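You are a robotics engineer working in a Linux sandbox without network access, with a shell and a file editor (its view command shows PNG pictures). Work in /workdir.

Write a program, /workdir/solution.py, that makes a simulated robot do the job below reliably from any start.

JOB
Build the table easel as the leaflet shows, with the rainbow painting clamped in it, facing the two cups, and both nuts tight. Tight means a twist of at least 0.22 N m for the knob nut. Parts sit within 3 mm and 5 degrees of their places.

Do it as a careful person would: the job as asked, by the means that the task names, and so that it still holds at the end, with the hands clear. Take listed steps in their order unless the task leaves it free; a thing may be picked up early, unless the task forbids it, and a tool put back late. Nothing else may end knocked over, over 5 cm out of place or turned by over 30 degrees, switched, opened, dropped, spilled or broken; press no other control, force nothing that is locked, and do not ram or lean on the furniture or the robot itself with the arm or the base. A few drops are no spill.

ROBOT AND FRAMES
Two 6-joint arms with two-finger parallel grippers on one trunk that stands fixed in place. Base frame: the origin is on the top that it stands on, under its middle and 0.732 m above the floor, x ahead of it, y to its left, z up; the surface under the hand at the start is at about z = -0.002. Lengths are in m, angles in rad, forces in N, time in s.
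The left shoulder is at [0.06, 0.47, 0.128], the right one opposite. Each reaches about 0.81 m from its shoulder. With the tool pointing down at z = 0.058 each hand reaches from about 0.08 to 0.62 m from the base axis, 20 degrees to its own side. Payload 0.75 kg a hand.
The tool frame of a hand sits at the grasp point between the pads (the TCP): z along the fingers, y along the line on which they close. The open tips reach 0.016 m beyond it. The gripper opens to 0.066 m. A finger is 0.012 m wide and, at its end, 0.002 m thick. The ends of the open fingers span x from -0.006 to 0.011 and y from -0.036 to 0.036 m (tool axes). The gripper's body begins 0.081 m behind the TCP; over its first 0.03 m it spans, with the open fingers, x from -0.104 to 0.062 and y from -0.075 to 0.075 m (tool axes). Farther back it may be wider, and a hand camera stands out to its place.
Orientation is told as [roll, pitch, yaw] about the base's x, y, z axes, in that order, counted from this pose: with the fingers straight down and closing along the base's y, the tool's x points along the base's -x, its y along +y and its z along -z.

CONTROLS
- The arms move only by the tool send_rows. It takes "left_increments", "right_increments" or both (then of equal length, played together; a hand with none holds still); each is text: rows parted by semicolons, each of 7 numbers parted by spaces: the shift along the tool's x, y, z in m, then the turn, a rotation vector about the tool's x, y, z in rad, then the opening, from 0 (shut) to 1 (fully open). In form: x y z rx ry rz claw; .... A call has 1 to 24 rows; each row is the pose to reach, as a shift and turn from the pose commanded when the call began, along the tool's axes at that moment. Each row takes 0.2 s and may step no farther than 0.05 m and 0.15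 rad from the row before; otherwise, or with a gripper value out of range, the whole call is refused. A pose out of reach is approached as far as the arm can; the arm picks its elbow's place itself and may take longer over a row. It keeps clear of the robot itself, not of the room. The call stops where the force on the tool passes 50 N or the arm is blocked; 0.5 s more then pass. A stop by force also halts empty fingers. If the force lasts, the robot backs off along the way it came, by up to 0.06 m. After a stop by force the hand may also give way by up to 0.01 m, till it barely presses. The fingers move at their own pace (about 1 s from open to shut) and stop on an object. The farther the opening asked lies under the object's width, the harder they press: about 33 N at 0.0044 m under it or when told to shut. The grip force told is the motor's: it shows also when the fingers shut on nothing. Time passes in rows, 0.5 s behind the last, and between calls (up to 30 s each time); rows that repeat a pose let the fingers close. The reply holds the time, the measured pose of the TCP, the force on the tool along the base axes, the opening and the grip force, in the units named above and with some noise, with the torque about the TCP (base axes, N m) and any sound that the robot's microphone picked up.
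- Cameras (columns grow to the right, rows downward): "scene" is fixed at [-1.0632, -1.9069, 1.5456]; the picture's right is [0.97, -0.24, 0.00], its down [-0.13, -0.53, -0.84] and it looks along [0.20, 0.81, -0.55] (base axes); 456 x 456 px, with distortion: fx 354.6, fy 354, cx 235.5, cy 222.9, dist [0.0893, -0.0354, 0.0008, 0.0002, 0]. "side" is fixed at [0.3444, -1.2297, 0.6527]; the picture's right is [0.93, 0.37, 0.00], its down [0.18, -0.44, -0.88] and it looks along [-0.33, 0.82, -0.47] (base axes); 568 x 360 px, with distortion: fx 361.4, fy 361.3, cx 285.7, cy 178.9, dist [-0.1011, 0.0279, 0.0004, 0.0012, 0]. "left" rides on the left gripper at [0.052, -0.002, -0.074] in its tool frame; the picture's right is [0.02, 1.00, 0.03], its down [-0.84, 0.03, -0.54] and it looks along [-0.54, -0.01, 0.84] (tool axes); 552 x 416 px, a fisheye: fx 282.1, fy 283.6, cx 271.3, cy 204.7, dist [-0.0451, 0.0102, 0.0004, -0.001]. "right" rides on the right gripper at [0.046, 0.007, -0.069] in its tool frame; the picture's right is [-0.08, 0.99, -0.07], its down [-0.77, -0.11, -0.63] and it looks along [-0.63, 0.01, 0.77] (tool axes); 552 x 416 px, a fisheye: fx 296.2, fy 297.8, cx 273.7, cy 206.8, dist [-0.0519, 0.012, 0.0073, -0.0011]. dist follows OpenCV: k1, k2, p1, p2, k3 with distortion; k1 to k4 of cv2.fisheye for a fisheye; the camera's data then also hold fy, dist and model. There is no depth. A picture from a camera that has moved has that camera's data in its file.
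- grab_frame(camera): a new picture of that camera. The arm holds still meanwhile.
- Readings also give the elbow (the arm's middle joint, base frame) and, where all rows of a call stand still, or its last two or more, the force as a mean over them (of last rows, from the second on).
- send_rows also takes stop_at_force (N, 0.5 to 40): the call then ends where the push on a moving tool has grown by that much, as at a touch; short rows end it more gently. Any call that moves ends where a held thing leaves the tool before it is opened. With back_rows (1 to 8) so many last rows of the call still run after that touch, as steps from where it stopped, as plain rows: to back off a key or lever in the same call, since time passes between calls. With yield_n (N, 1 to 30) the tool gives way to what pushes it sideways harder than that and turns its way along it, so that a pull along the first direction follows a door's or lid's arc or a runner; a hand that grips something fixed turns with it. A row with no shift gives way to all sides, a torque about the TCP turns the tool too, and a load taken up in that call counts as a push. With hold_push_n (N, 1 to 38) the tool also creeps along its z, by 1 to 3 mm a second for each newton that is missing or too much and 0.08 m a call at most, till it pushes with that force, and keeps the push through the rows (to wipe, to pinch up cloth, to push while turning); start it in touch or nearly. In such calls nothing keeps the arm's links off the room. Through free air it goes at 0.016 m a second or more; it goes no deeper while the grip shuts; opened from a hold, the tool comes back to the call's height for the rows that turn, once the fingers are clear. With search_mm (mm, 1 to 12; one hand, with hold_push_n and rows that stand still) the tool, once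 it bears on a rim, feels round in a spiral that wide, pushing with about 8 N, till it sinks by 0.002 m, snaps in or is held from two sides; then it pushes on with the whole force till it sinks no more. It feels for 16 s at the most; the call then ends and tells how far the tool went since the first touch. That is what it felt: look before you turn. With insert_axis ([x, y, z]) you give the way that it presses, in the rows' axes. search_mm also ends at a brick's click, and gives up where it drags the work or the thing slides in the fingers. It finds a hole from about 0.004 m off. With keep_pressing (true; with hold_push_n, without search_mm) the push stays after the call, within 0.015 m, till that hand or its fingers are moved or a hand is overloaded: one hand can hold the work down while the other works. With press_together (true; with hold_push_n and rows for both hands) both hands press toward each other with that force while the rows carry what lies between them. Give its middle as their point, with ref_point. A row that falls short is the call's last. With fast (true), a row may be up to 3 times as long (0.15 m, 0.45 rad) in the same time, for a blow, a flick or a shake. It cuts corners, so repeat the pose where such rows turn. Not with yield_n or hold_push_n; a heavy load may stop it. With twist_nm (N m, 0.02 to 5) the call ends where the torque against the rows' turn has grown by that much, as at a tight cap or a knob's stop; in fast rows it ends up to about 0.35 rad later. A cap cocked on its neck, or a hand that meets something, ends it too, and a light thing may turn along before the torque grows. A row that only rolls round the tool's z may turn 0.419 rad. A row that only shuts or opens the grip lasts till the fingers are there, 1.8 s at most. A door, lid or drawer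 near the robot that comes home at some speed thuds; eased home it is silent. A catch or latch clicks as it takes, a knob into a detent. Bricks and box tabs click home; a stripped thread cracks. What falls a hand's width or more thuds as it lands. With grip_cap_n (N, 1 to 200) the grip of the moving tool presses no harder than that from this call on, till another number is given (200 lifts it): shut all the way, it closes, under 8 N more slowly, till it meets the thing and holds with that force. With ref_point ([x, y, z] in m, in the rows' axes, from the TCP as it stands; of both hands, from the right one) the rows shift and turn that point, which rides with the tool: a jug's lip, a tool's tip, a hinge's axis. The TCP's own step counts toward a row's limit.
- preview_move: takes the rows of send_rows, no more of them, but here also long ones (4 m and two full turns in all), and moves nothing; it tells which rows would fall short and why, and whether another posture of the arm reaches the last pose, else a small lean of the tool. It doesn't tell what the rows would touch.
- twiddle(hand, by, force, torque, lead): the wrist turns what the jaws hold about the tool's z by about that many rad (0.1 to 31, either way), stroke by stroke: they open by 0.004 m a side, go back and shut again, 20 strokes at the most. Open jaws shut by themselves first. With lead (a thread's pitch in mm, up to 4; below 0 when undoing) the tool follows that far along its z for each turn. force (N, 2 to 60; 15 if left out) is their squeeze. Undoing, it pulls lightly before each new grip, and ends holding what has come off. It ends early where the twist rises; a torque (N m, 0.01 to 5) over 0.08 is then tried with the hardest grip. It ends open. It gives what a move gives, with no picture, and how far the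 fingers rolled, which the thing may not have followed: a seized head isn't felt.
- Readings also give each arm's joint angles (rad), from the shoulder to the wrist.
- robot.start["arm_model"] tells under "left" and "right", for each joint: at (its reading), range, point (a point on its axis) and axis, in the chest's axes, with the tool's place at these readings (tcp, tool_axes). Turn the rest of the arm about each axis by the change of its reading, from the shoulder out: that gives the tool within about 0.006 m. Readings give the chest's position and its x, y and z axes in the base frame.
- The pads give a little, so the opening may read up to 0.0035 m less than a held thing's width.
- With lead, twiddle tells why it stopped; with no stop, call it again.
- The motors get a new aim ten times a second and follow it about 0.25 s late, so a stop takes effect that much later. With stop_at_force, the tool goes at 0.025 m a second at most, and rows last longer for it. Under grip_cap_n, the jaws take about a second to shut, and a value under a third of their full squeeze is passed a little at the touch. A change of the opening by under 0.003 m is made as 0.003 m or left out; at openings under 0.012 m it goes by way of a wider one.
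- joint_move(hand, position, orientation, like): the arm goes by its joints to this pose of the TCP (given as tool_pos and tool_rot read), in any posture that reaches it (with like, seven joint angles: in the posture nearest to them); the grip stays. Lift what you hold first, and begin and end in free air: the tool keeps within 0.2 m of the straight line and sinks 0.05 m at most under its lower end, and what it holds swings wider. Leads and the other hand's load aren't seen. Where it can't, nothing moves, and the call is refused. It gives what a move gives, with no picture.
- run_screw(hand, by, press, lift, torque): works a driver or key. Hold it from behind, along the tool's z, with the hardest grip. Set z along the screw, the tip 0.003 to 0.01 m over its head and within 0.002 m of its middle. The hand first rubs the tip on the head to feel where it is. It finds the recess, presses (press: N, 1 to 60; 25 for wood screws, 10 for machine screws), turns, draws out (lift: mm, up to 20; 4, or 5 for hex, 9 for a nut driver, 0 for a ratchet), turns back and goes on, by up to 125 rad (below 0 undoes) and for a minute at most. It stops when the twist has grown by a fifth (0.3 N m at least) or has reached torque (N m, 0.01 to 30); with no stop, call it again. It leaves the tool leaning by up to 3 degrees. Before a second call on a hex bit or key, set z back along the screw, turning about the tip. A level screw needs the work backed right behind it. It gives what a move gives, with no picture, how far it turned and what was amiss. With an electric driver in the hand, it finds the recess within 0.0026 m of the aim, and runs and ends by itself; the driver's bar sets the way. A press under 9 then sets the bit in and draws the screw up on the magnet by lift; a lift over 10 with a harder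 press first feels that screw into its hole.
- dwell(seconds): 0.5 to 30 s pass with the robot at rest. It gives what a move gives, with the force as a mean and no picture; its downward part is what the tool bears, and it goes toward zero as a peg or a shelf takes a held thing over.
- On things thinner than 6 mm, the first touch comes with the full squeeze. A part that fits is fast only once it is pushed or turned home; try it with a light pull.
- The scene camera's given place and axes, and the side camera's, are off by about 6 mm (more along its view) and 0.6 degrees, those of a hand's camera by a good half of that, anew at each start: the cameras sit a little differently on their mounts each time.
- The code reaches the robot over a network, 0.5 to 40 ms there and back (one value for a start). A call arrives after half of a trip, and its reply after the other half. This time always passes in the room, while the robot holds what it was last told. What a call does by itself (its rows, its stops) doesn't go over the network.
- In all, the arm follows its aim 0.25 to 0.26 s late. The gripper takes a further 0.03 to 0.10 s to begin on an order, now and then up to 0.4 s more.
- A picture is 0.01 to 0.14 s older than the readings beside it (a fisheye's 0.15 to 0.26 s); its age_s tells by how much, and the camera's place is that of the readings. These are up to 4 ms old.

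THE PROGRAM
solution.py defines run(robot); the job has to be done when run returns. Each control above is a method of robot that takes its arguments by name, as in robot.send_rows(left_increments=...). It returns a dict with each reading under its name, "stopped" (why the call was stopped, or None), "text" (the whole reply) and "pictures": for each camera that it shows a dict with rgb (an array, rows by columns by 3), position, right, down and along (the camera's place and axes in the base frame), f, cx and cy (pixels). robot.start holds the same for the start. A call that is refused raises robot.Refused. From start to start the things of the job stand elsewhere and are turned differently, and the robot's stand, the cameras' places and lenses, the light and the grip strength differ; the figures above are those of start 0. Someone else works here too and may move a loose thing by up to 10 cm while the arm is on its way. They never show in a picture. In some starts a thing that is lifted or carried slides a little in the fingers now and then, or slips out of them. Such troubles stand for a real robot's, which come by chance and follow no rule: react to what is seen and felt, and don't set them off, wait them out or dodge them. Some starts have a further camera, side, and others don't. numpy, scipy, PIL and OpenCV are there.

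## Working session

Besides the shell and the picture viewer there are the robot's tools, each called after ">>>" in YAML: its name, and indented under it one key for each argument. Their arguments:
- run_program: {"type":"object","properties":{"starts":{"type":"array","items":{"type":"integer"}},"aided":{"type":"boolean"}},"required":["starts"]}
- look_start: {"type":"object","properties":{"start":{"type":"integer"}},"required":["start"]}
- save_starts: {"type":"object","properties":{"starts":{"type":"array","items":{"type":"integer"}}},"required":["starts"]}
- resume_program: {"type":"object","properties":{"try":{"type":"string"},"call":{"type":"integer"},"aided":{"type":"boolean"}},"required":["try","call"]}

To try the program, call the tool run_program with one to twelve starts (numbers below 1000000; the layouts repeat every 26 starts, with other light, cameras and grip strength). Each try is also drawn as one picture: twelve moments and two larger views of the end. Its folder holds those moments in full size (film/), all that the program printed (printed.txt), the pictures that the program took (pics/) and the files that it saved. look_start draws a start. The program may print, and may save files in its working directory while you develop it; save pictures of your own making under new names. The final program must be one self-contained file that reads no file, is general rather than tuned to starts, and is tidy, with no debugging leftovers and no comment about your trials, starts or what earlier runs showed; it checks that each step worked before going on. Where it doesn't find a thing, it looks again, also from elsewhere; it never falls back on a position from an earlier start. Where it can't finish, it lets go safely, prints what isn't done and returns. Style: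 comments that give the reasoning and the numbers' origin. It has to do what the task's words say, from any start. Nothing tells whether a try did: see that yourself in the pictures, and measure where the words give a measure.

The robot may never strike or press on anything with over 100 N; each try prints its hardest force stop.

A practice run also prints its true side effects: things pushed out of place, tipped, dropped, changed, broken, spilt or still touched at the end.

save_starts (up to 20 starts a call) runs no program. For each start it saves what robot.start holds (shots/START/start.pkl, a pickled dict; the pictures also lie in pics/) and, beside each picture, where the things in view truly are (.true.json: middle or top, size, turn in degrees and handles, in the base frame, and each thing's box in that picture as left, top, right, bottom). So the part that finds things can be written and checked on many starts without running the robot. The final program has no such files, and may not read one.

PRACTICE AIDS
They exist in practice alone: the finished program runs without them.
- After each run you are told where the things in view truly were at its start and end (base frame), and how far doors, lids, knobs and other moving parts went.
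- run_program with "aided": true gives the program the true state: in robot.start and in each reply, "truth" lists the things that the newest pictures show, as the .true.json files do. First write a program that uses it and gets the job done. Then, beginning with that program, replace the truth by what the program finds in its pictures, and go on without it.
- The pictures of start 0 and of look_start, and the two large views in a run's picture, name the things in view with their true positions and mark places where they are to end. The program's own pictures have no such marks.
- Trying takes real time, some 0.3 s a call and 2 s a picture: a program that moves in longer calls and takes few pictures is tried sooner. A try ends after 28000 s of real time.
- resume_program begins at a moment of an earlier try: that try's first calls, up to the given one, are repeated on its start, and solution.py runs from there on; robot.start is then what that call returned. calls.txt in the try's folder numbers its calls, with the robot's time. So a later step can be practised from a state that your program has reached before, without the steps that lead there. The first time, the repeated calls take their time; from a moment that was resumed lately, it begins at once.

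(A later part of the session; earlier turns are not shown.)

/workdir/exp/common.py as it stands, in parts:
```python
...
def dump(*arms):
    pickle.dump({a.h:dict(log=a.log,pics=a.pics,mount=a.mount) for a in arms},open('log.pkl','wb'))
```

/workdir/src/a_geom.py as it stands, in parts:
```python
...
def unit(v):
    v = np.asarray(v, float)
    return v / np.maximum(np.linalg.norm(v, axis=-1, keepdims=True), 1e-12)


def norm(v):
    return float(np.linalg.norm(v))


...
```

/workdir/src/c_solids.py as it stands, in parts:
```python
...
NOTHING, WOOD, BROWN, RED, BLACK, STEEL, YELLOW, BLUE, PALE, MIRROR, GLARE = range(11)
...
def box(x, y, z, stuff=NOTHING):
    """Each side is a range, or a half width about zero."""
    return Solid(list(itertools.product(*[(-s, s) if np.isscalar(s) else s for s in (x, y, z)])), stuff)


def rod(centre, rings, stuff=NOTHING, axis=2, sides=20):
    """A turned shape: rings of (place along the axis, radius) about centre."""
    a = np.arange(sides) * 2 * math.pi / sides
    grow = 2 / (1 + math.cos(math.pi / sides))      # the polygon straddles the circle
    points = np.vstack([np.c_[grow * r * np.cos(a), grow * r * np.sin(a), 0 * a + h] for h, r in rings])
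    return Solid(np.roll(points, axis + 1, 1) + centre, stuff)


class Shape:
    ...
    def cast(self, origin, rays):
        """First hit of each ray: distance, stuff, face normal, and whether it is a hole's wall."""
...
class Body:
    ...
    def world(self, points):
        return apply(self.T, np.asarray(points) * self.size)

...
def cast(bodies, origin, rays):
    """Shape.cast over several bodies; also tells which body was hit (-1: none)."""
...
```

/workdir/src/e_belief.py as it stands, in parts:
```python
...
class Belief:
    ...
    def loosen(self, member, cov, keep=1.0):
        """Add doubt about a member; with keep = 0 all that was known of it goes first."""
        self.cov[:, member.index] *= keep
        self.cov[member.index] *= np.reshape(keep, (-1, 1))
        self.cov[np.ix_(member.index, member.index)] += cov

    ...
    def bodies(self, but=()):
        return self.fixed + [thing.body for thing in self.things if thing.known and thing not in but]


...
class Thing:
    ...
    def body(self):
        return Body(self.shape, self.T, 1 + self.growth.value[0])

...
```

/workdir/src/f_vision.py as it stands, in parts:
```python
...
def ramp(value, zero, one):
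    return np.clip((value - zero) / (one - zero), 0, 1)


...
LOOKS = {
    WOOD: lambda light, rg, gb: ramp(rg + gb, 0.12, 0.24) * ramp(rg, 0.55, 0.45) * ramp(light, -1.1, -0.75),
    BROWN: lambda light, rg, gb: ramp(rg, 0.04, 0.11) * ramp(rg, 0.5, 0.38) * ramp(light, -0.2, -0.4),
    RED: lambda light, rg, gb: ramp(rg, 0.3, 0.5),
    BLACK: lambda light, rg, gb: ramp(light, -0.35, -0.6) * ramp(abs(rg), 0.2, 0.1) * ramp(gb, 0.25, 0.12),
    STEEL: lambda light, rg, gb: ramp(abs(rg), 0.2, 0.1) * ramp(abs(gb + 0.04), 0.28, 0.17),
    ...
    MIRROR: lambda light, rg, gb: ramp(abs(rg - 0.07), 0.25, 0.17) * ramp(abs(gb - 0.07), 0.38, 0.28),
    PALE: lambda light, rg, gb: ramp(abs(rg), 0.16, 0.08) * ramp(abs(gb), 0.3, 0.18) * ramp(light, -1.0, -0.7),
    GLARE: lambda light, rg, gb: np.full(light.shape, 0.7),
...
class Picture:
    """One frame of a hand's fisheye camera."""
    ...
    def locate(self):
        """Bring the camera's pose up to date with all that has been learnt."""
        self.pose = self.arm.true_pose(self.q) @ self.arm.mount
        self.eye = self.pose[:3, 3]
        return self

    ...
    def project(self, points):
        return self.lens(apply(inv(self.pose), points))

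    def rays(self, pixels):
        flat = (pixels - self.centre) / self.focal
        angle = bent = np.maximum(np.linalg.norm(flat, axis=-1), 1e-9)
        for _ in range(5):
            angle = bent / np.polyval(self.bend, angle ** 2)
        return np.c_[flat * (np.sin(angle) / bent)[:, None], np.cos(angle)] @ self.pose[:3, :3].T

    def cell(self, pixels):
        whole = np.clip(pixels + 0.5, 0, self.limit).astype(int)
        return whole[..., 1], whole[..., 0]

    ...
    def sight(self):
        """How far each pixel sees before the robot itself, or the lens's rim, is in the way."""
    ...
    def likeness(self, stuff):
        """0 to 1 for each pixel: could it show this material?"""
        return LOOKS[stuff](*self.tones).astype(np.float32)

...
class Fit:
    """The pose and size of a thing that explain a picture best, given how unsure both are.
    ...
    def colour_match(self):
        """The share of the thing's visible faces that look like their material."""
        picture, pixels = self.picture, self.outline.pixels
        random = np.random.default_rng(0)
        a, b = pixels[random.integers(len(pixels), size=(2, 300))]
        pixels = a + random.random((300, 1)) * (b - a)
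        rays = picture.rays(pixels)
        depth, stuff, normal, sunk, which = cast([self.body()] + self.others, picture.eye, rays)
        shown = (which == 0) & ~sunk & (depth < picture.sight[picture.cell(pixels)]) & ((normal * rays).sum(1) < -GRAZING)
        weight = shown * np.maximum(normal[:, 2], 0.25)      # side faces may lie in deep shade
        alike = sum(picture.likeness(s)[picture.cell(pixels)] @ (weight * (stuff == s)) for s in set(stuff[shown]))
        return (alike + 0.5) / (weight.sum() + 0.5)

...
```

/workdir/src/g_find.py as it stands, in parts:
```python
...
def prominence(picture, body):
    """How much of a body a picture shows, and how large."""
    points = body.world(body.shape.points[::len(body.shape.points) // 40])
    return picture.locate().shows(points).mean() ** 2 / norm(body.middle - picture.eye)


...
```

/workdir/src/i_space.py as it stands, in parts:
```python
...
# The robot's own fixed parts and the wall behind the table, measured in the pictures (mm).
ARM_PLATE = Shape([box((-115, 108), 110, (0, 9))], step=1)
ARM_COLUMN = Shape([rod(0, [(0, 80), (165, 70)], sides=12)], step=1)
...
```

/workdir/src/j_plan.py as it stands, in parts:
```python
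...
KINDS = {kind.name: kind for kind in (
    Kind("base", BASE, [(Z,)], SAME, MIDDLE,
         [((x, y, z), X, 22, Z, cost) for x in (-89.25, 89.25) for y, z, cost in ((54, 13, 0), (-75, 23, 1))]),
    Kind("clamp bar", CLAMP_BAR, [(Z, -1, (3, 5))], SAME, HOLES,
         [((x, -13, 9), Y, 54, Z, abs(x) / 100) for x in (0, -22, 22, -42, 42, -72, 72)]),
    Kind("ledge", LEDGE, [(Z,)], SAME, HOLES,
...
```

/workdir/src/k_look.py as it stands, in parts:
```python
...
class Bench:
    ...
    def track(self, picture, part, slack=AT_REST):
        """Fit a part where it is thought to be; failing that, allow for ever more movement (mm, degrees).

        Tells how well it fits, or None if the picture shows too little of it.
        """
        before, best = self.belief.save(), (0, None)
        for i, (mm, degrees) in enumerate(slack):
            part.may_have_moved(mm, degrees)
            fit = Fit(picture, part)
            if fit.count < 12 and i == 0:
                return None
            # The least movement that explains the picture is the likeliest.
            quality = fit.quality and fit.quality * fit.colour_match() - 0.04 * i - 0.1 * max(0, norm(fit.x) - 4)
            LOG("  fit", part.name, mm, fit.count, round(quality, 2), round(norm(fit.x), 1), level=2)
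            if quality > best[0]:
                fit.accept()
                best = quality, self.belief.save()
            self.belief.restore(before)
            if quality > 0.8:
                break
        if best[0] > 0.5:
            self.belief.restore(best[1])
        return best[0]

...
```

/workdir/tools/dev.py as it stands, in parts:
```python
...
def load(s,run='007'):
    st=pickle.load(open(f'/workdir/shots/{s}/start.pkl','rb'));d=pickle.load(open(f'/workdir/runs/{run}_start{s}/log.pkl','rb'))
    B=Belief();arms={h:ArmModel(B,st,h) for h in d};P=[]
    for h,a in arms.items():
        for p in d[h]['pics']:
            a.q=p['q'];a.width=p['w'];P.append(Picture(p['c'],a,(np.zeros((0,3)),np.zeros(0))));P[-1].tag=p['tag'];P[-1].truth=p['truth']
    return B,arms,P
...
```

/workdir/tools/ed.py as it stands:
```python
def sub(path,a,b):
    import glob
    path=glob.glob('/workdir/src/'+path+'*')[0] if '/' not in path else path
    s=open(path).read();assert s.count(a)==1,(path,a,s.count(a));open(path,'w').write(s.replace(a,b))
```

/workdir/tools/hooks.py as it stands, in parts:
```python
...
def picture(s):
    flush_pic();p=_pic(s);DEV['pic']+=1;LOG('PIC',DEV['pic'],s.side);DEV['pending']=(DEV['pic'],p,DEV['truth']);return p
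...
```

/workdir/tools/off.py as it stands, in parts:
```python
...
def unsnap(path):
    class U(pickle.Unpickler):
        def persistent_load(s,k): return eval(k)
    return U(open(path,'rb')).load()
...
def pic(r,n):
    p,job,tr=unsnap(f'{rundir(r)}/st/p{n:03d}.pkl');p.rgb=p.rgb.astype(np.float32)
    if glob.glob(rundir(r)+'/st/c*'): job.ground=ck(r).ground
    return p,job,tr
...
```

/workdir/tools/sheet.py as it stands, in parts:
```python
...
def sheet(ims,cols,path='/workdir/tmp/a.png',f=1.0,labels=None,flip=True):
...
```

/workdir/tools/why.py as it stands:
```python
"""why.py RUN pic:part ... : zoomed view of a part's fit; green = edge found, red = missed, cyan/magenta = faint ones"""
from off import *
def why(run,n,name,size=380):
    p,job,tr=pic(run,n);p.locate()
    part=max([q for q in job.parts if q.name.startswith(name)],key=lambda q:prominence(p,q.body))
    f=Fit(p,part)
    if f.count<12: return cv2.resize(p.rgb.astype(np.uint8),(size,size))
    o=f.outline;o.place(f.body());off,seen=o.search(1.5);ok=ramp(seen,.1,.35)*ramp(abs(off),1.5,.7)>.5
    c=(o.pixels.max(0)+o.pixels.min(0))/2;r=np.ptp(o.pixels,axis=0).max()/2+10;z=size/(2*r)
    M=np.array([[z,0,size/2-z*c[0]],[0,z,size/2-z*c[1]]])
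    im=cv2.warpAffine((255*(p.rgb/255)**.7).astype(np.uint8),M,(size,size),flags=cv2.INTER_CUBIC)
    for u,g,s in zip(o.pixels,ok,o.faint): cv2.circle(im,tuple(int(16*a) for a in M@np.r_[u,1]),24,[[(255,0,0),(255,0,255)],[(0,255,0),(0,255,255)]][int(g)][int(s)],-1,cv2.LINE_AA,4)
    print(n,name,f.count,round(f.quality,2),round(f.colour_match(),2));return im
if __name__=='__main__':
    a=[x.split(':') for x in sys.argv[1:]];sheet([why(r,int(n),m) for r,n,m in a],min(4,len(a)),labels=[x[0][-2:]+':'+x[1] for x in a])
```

View /workdir/tmp/a.png

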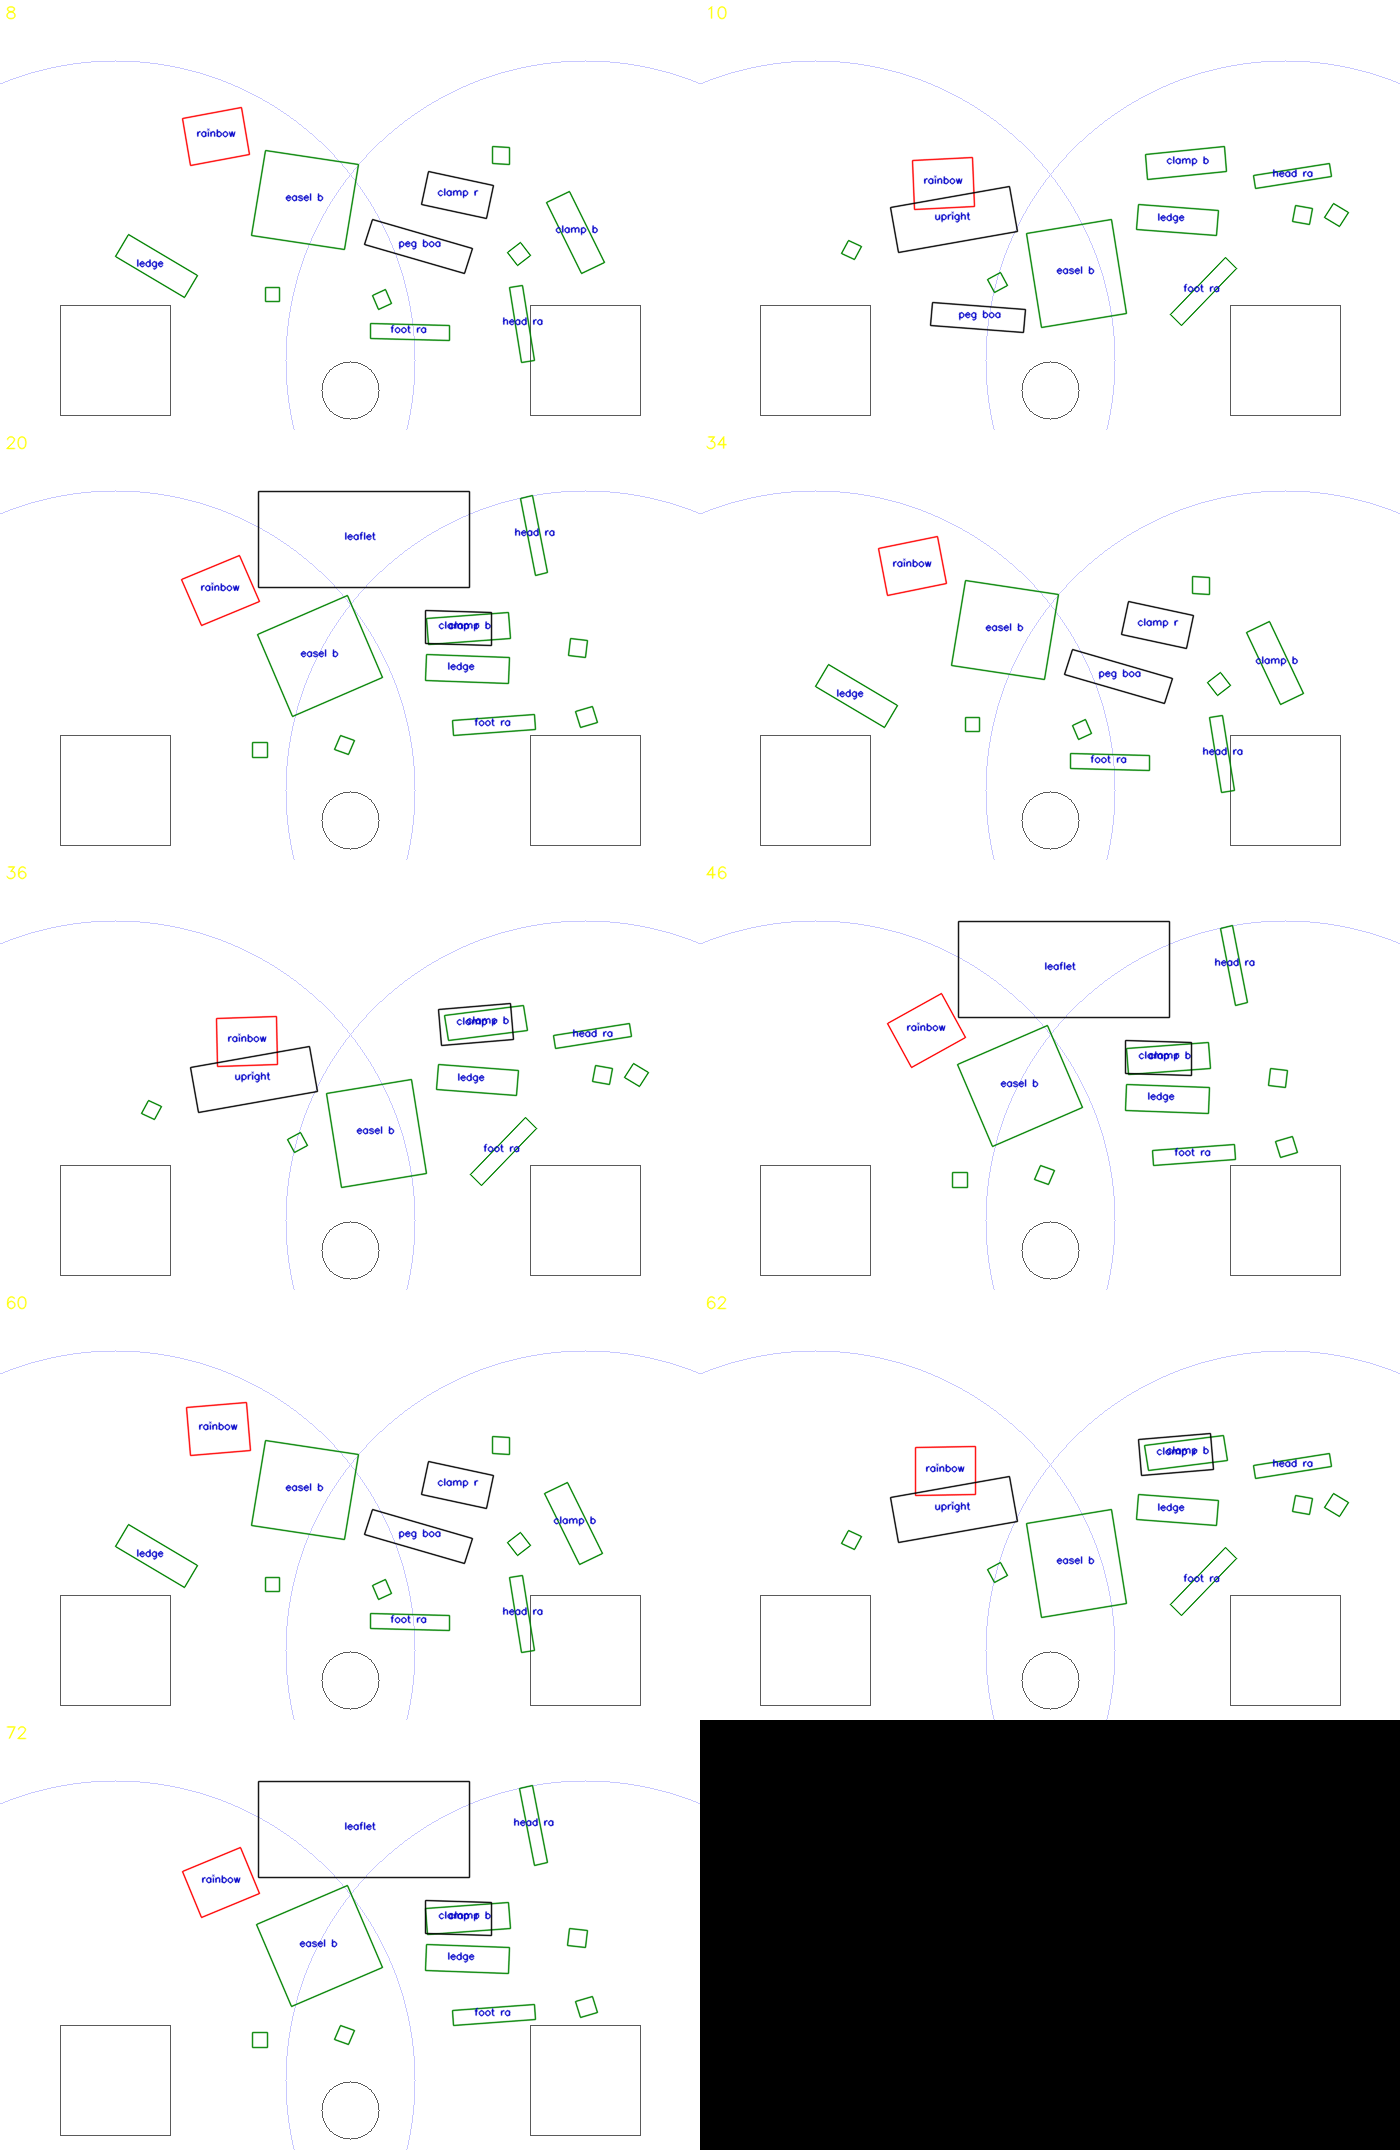

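```bash
cd /workdir
cat tools/sheet.py; cat > tmp/q3.py <<'E'
from off import *
ims=[cv2.imread(sorted(glob.glob(f'runs/030_start{s}/pics/*.png'))[-1])[...,::-1].copy() for s in (8,10,20)]
sheet(ims,3,labels=[8,10,20])
E
tools/py tmp/q3.py
```

```text
import cv2,numpy as np,pickle,sys
def sheet(ims,cols,path='/workdir/tmp/a.png',f=1.0,labels=None,flip=True):
    out=[]
    for i,im in enumerate(ims):
        im=np.ascontiguousarray(im[::-1,::-1,::-1] if flip else im[...,::-1])
        if f!=1: im=cv2.resize(im,None,fx=f,fy=f,interpolation=cv2.INTER_CUBIC if f>1 else cv2.INTER_AREA)
        if labels: cv2.putText(im,str(labels[i]),(5,18),0,.55,(0,255,255),1,cv2.LINE_AA)
        out.append(im)
    while len(out)%cols: out.append(out[0]*0)
    cv2.imwrite(path,np.vstack([np.hstack(out[i:i+cols]) for i in range(0,len(out),cols)]))
```

View /workdir/tmp/a.png

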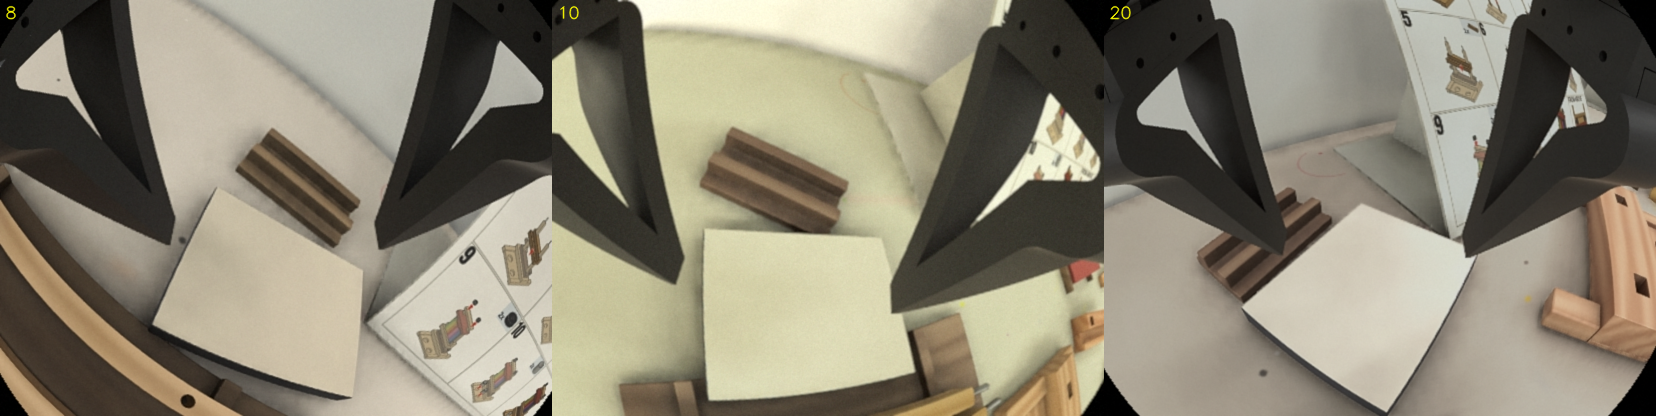

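```bash
cd /workdir && grep -h "slipped" runs/0[34]*/log.txt | sort | uniq -c; grep -l "slipped" runs/0[34]*/log.txt; nproc; cat > tmp/q4.py <<'E'
from off import *
out=[]
for r in sorted(glob.glob('runs/04[23]_*'))[int(sys.argv[1])::2]:
    for f in sorted(glob.glob(r+'/st/p*'))[26::4]:
        p,job,tr=unsnap(f);p.rgb=p.rgb.astype(np.float32)
        for part in job.parts:
            if part.known and prominence(p,part.body)>3 and part is not p.arm.other.load:
                fit=Fit(p,part)
                if fit.count>=30 and fit.quality>.3:
                    c=fit.colour_match();old=LOOKS[BROWN];c2=c
                    if part.name in('peg','foot rail'):
                        LOOKS[BROWN]=lambda light,rg,gb: ramp(rg,-.03,.06)*ramp(rg,.5,.38)*ramp(light,-.12,-.3);Picture.likeness.cache_clear();c2=fit.colour_match();LOOKS[BROWN]=old;Picture.likeness.cache_clear()
                    out.append((r[5:],int(f[-7:-4]),part.name,fit.quality,c,c2))
pickle.dump(out,open(f'tmp/col{sys.argv[1]}.pkl','wb'))
E
tools/py tmp/q4.py 0 & tools/py tmp/q4.py 1; wait; cat > tmp/q5.py <<'E'
from off import *
o=sum([pickle.load(open(f'tmp/col{i}.pkl','rb')) for i in (0,1)],[])
for k in KINDS:
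    a=[x for x in o if x[2]==k];v=np.array([x[3:] for x in a]);print(k,len(a),'q',np.percentile(v[:,0],[2,10,50]),'c',np.percentile(v[:,1],[2,10,50]),np.percentile(v[:,2],[2,10,50]) if k in('peg','foot rail') else '',[f'{x[0]}:{x[1]}' for x in sorted(a,key=lambda x:x[5]+(x[3]<.7))[:2]])
E
tools/py tmp/q5.py
```

```text
      1 1|  85 TROUBLE the head rail slipped out of the right hand
      1 1| 778 TROUBLE the clamp bar slipped out of the right hand
runs/042_start14/log.txt
runs/042_start6/log.txt
2
base 76 q [0.59 0.64 0.8 ] c [0.84 0.88 0.97]  ['042_start9:35', '042_start11:147']
clamp bar 109 q [0.64 0.74 0.9 ] c [0.31 0.62 0.92]  ['043_start18:175', '043_start21:151']
ledge 162 q [0.76 0.85 0.91] c [0.7  0.8  0.97]  ['042_start7:135', '042_start6:115']
upright 174 q [0.49 0.64 0.86] c [0.23 0.5  0.93]  ['042_start11:167', '042_start6:163']
foot rail 157 q [0.7  0.77 0.9 ] c [0.77 0.87 0.99] [0.91 0.96 1.  ] ['043_start17:71', '043_start19:259']
painting 64 q [0.49 0.61 0.9 ] c [0.04 0.18 0.84]  ['043_start19:211', '042_start6:211']
head rail 96 q [0.81 0.86 0.95] c [0.61 0.82 0.98]  ['042_start11:223', '043_start16:187']
nut 189 q [0.75 0.79 0.9 ] c [0.78 0.9  0.97]  ['043_start19:159', '043_start19:31']
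cup 107 q [0.64 0.73 0.86] c [0.79 0.96 1.  ]  ['043_start19:239', '043_start21:239']
peg 188 q [0.68 0.75 0.86] c [0.67 0.81 0.97] [0.83 0.96 0.99] ['042_start6:75', '043_start19:227']
```

```bash
cd /workdir && sed -i 's/size=380/size=300/; s/min(4,len(a))/min(6 if len(a)==6 else 4,len(a))/' tools/why.py; tools/py tools/why.py 043_start18:175:clamp 043_start21:151:clamp 042_start11:167:upr 043_start19:211:paint 042_start6:211:paint 042_start11:223:head; tools/lg 043_start18 600 1100 2 | grep -B8 TROUBLE | cut -c1-120
```

```text
175 clamp 30 1.0 0.02
151 clamp 91 0.97 0.23
167 upr 119 0.86 0.94
211 paint 41 0.78 0.04
211 paint 45 0.7 0.06
223 head 75 0.73 0.6
 916   fit foot rail 0.1 99 0.88 0.7
 916   fit painting 0.1 58 0.55 0.7
 916   fit nut 0.1 15 0.44 0.3
 916   fit nut 3 15 0.4 0.3
 916   fit cup 0.1 32 1.0 1.4
 916   fit peg 0.1 20 0.87 1.0
 916   fit clamp bar 0.1 204 0.33 0.9
 916   fit clamp bar 3 203 0.26 0.7
 916 TROUBLE the clamp bar is no longer where it was
```

View /workdir/tmp/a.png

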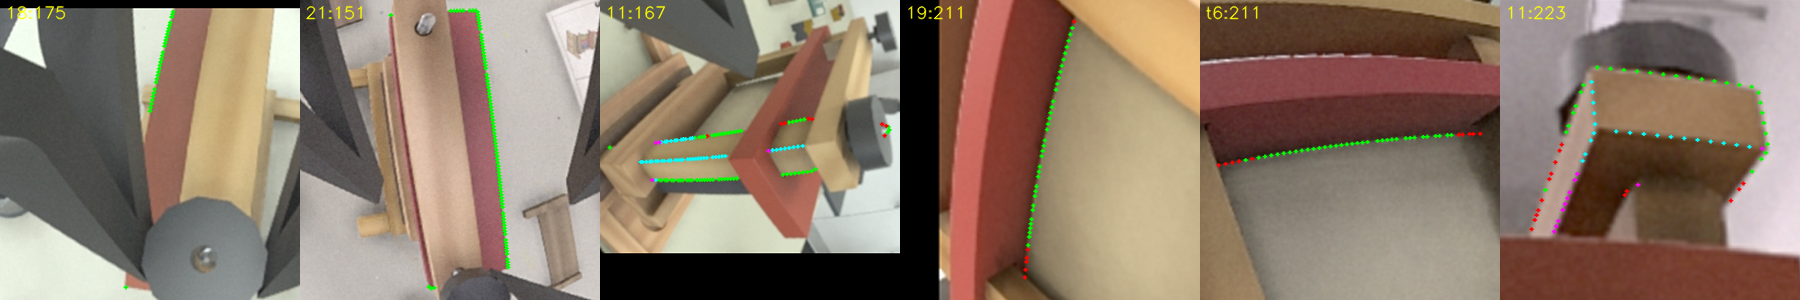

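```bash
cd /workdir && cp -r src tmp/src_043 && cat > tmp/q6.py <<'E'
from off import *
n=[l for l in open('runs/043_start18/log.txt') if l.startswith('1| 916 PIC')][0].split()[3]
for r,n,name in (('043_start18',175,'clamp'),('043_start18',int(n),'clamp'),('043_start21',151,'clamp'),('043_start19',211,'paint'),('042_start6',211,'paint'),('043_start18',175,'head'),('042_start11',223,'head'),('043_start19',211,'head')):
    p,job,tr=pic(r,n);p.locate();part=[q for q in job.parts if q.name.startswith(name)][0]
    px=np.mgrid[0:552:4,0:416:4].reshape(2,-1).T;d,s,nn,su,w=cast([part.body]+job.belief.bodies(but=[part]),p.eye,p.rays(px));k=(w==0)&(d<p.sight[p.cell(px)])
    if k.any(): print(r,n,name,[np.percentile(t[p.cell(px[k])],[10,50,90]) for t in p.tones])
E
tools/py tmp/q6.py
```

```text
043_start18 175 clamp [array([-0.61, -0.56, -0.52]), array([0.45, 0.51, 0.55]), array([0.06, 0.1 , 0.16])]
043_start18 141 clamp [array([-0.66, -0.51, -0.27]), array([0.29, 0.45, 0.53]), array([-0.02,  0.07,  0.13])]
043_start21 151 clamp [array([-0.57, -0.41, -0.29]), array([0.41, 0.57, 0.64]), array([-0.11, -0.08,  0.08])]
043_start19 211 paint [array([-0.74, -0.35, -0.19]), array([0.08, 0.1 , 0.13]), array([0.1 , 0.11, 0.13])]
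042_start6 211 paint [array([-0.81, -0.31, -0.12]), array([0.08, 0.1 , 0.14]), array([0.02, 0.03, 0.06])]
043_start18 175 head [array([-0.23, -0.17, -0.09]), array([0.21, 0.22, 0.26]), array([0.32, 0.35, 0.4 ])]
042_start11 223 head [array([-1.49, -0.55, -0.29]), array([0.12, 0.24, 0.57]), array([0.02, 0.29, 0.57])]
043_start19 211 head [array([-1.03, -0.91, -0.19]), array([0.25, 0.55, 0.66]), array([0.18, 0.26, 0.35])]
```

```bash
cd /workdir && cat > tmp/e1.py <<'E'
from ed import sub
sub('f_',"ramp(rg, 0.04, 0.11) * ramp(rg, 0.5, 0.38) * ramp(light, -0.2, -0.4)","ramp(rg, -0.01, 0.08) * ramp(rg, 0.5, 0.38) * ramp(light, -0.15, -0.35)")
sub('f_',"RED: lambda light, rg, gb: ramp(rg, 0.3, 0.5),","RED: lambda light, rg, gb: ramp(rg - 0.5 * gb, 0.17, 0.32),")
sub('f_',"ramp(abs(rg), 0.16, 0.08) * ramp(abs(gb), 0.3, 0.18)","ramp(abs(rg - 0.02), 0.18, 0.1) * ramp(abs(gb), 0.3, 0.18)")
sub('f_',"""        picture, pixels = self.picture, self.outline.pixels
        random = np.random.default_rng(0)
        a, b = pixels[random.integers(len(pixels), size=(2, 300))]
        pixels = a + random.random((300, 1)) * (b - a)
        rays = picture.rays(pixels)
        depth, stuff, normal, sunk, which = cast([self.body()] + self.others, picture.eye, rays)
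""","""        picture, body = self.picture, self.body()
        points = body.world(np.random.default_rng(0).uniform(body.shape.low, body.shape.high, (400, 3)))
        pixels, rays = picture.project(points), unit(points - picture.eye)
        depth, stuff, normal, sunk, which = cast([body] + self.others, picture.eye, rays)
""")
sub('k_',"""            # The least movement that explains the picture is the likeliest.
            quality = fit.quality and fit.quality * fit.colour_match() - 0.04 * i - 0.1 * max(0, norm(fit.x) - 4)
""","""            # The least movement that explains the picture is the likeliest. Gloss and shade can spoil the colours.
            quality = fit.quality and fit.quality * (0.4 + 0.6 * fit.colour_match()) - 0.04 * i - 0.1 * max(0, norm(fit.x) - 4)
""")
sub('i_',"ARM_PLATE = Shape([box((-115, 108), 110, (0, 9))], step=1)","ARM_PLATE = Shape([box((-115, 105), 105, (0, 3)), rod(0, [(0, 103), (9, 103)], sides=12)], step=1)")
E
tools/py tmp/e1.py; sed -i "s/if part.name in('peg','foot rail'):/if 0:/" tmp/q4.py; tools/py tmp/q4.py 0 & tools/py tmp/q4.py 1; wait; tools/py tmp/q5.py; tools/py tools/why_grasp.py 043_start17 1105 nut | grep -v COLUMN | head; tools/py tools/why.py 043_start18:141:clamp 043_start18:140:clamp 042_start6:163:upr
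```

```text
base 76 q [0.59 0.64 0.8 ] c [0.83 0.91 0.97]  ['042_start14:43', '042_start9:35']
clamp bar 109 q [0.67 0.79 0.91] c [0.89 0.96 1.  ]  ['042_start14:131', '043_start18:167']
ledge 162 q [0.76 0.85 0.91] c [0.54 0.72 1.  ]  ['043_start17:111', '042_start11:99']
upright 174 q [0.49 0.64 0.86] c [0.21 0.45 0.91]  ['042_start11:167', '042_start9:147']
foot rail 157 q [0.71 0.79 0.91] c [0.85 0.97 1.  ] [0.85 0.97 1.  ] ['042_start14:239', '043_start17:71']
painting 65 q [0.49 0.59 0.91] c [0.72 0.84 0.95]  ['043_start18:179', '042_start9:235']
head rail 96 q [0.81 0.86 0.95] c [0.25 0.76 0.99]  ['043_start19:183', '043_start18:267']
nut 189 q [0.75 0.79 0.9 ] c [0.82 0.96 0.99]  ['043_start19:31', '043_start19:159']
cup 107 q [0.64 0.73 0.86] c [0.52 0.77 1.  ]  ['042_start7:223', '043_start19:239']
peg 187 q [0.71 0.75 0.87] c [0.8  0.94 1.  ] [0.8  0.94 1.  ] ['042_start6:75', '043_start19:227']
[[ 0.99 -0.11  0.    0.11]
 [ 0.11  0.99  0.    0.35]
 [-0.    0.    1.    0.01]]
0 8 [0. 0. 5.] z [-0.5  -0.06 -0.87] xz 0.5 m 0.44 room -60 ARM_PLATE -1 2
0 9 [0. 0. 5.] z [-0.7  -0.08 -0.71] xz 0.7 m 0.52 room -53 ARM_PLATE -1 2
0 22 [0. 0. 5.] z [-0.7  -0.08 -0.71] xz -0.7 m 0.24 room -55 ARM_PLATE -1 17
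0 23 [0. 0. 5.] z [-0.86 -0.1  -0.5 ] xz -0.9 m 0.13 room -49 table -11 57
0 28 [0. 0. 5.] z [ 0.7   0.52 -0.5 ] xz -0.9 m 0.05 room -51 table -10 57
0 29 [0. 0. 5.] z [ 0.57  0.42 -0.71] xz -0.7 m 0.16 room -57 ARM_PLATE 0 0
0 42 [0. 0. 5.] z [ 0.57  0.42 -0.71] xz 0.7 m 0.52 room -55 ARM_PLATE 0 18
141 clamp 204 0.92 0.92
140 clamp 278 0.94 1.0
163 upr 118 0.9 0.77
```

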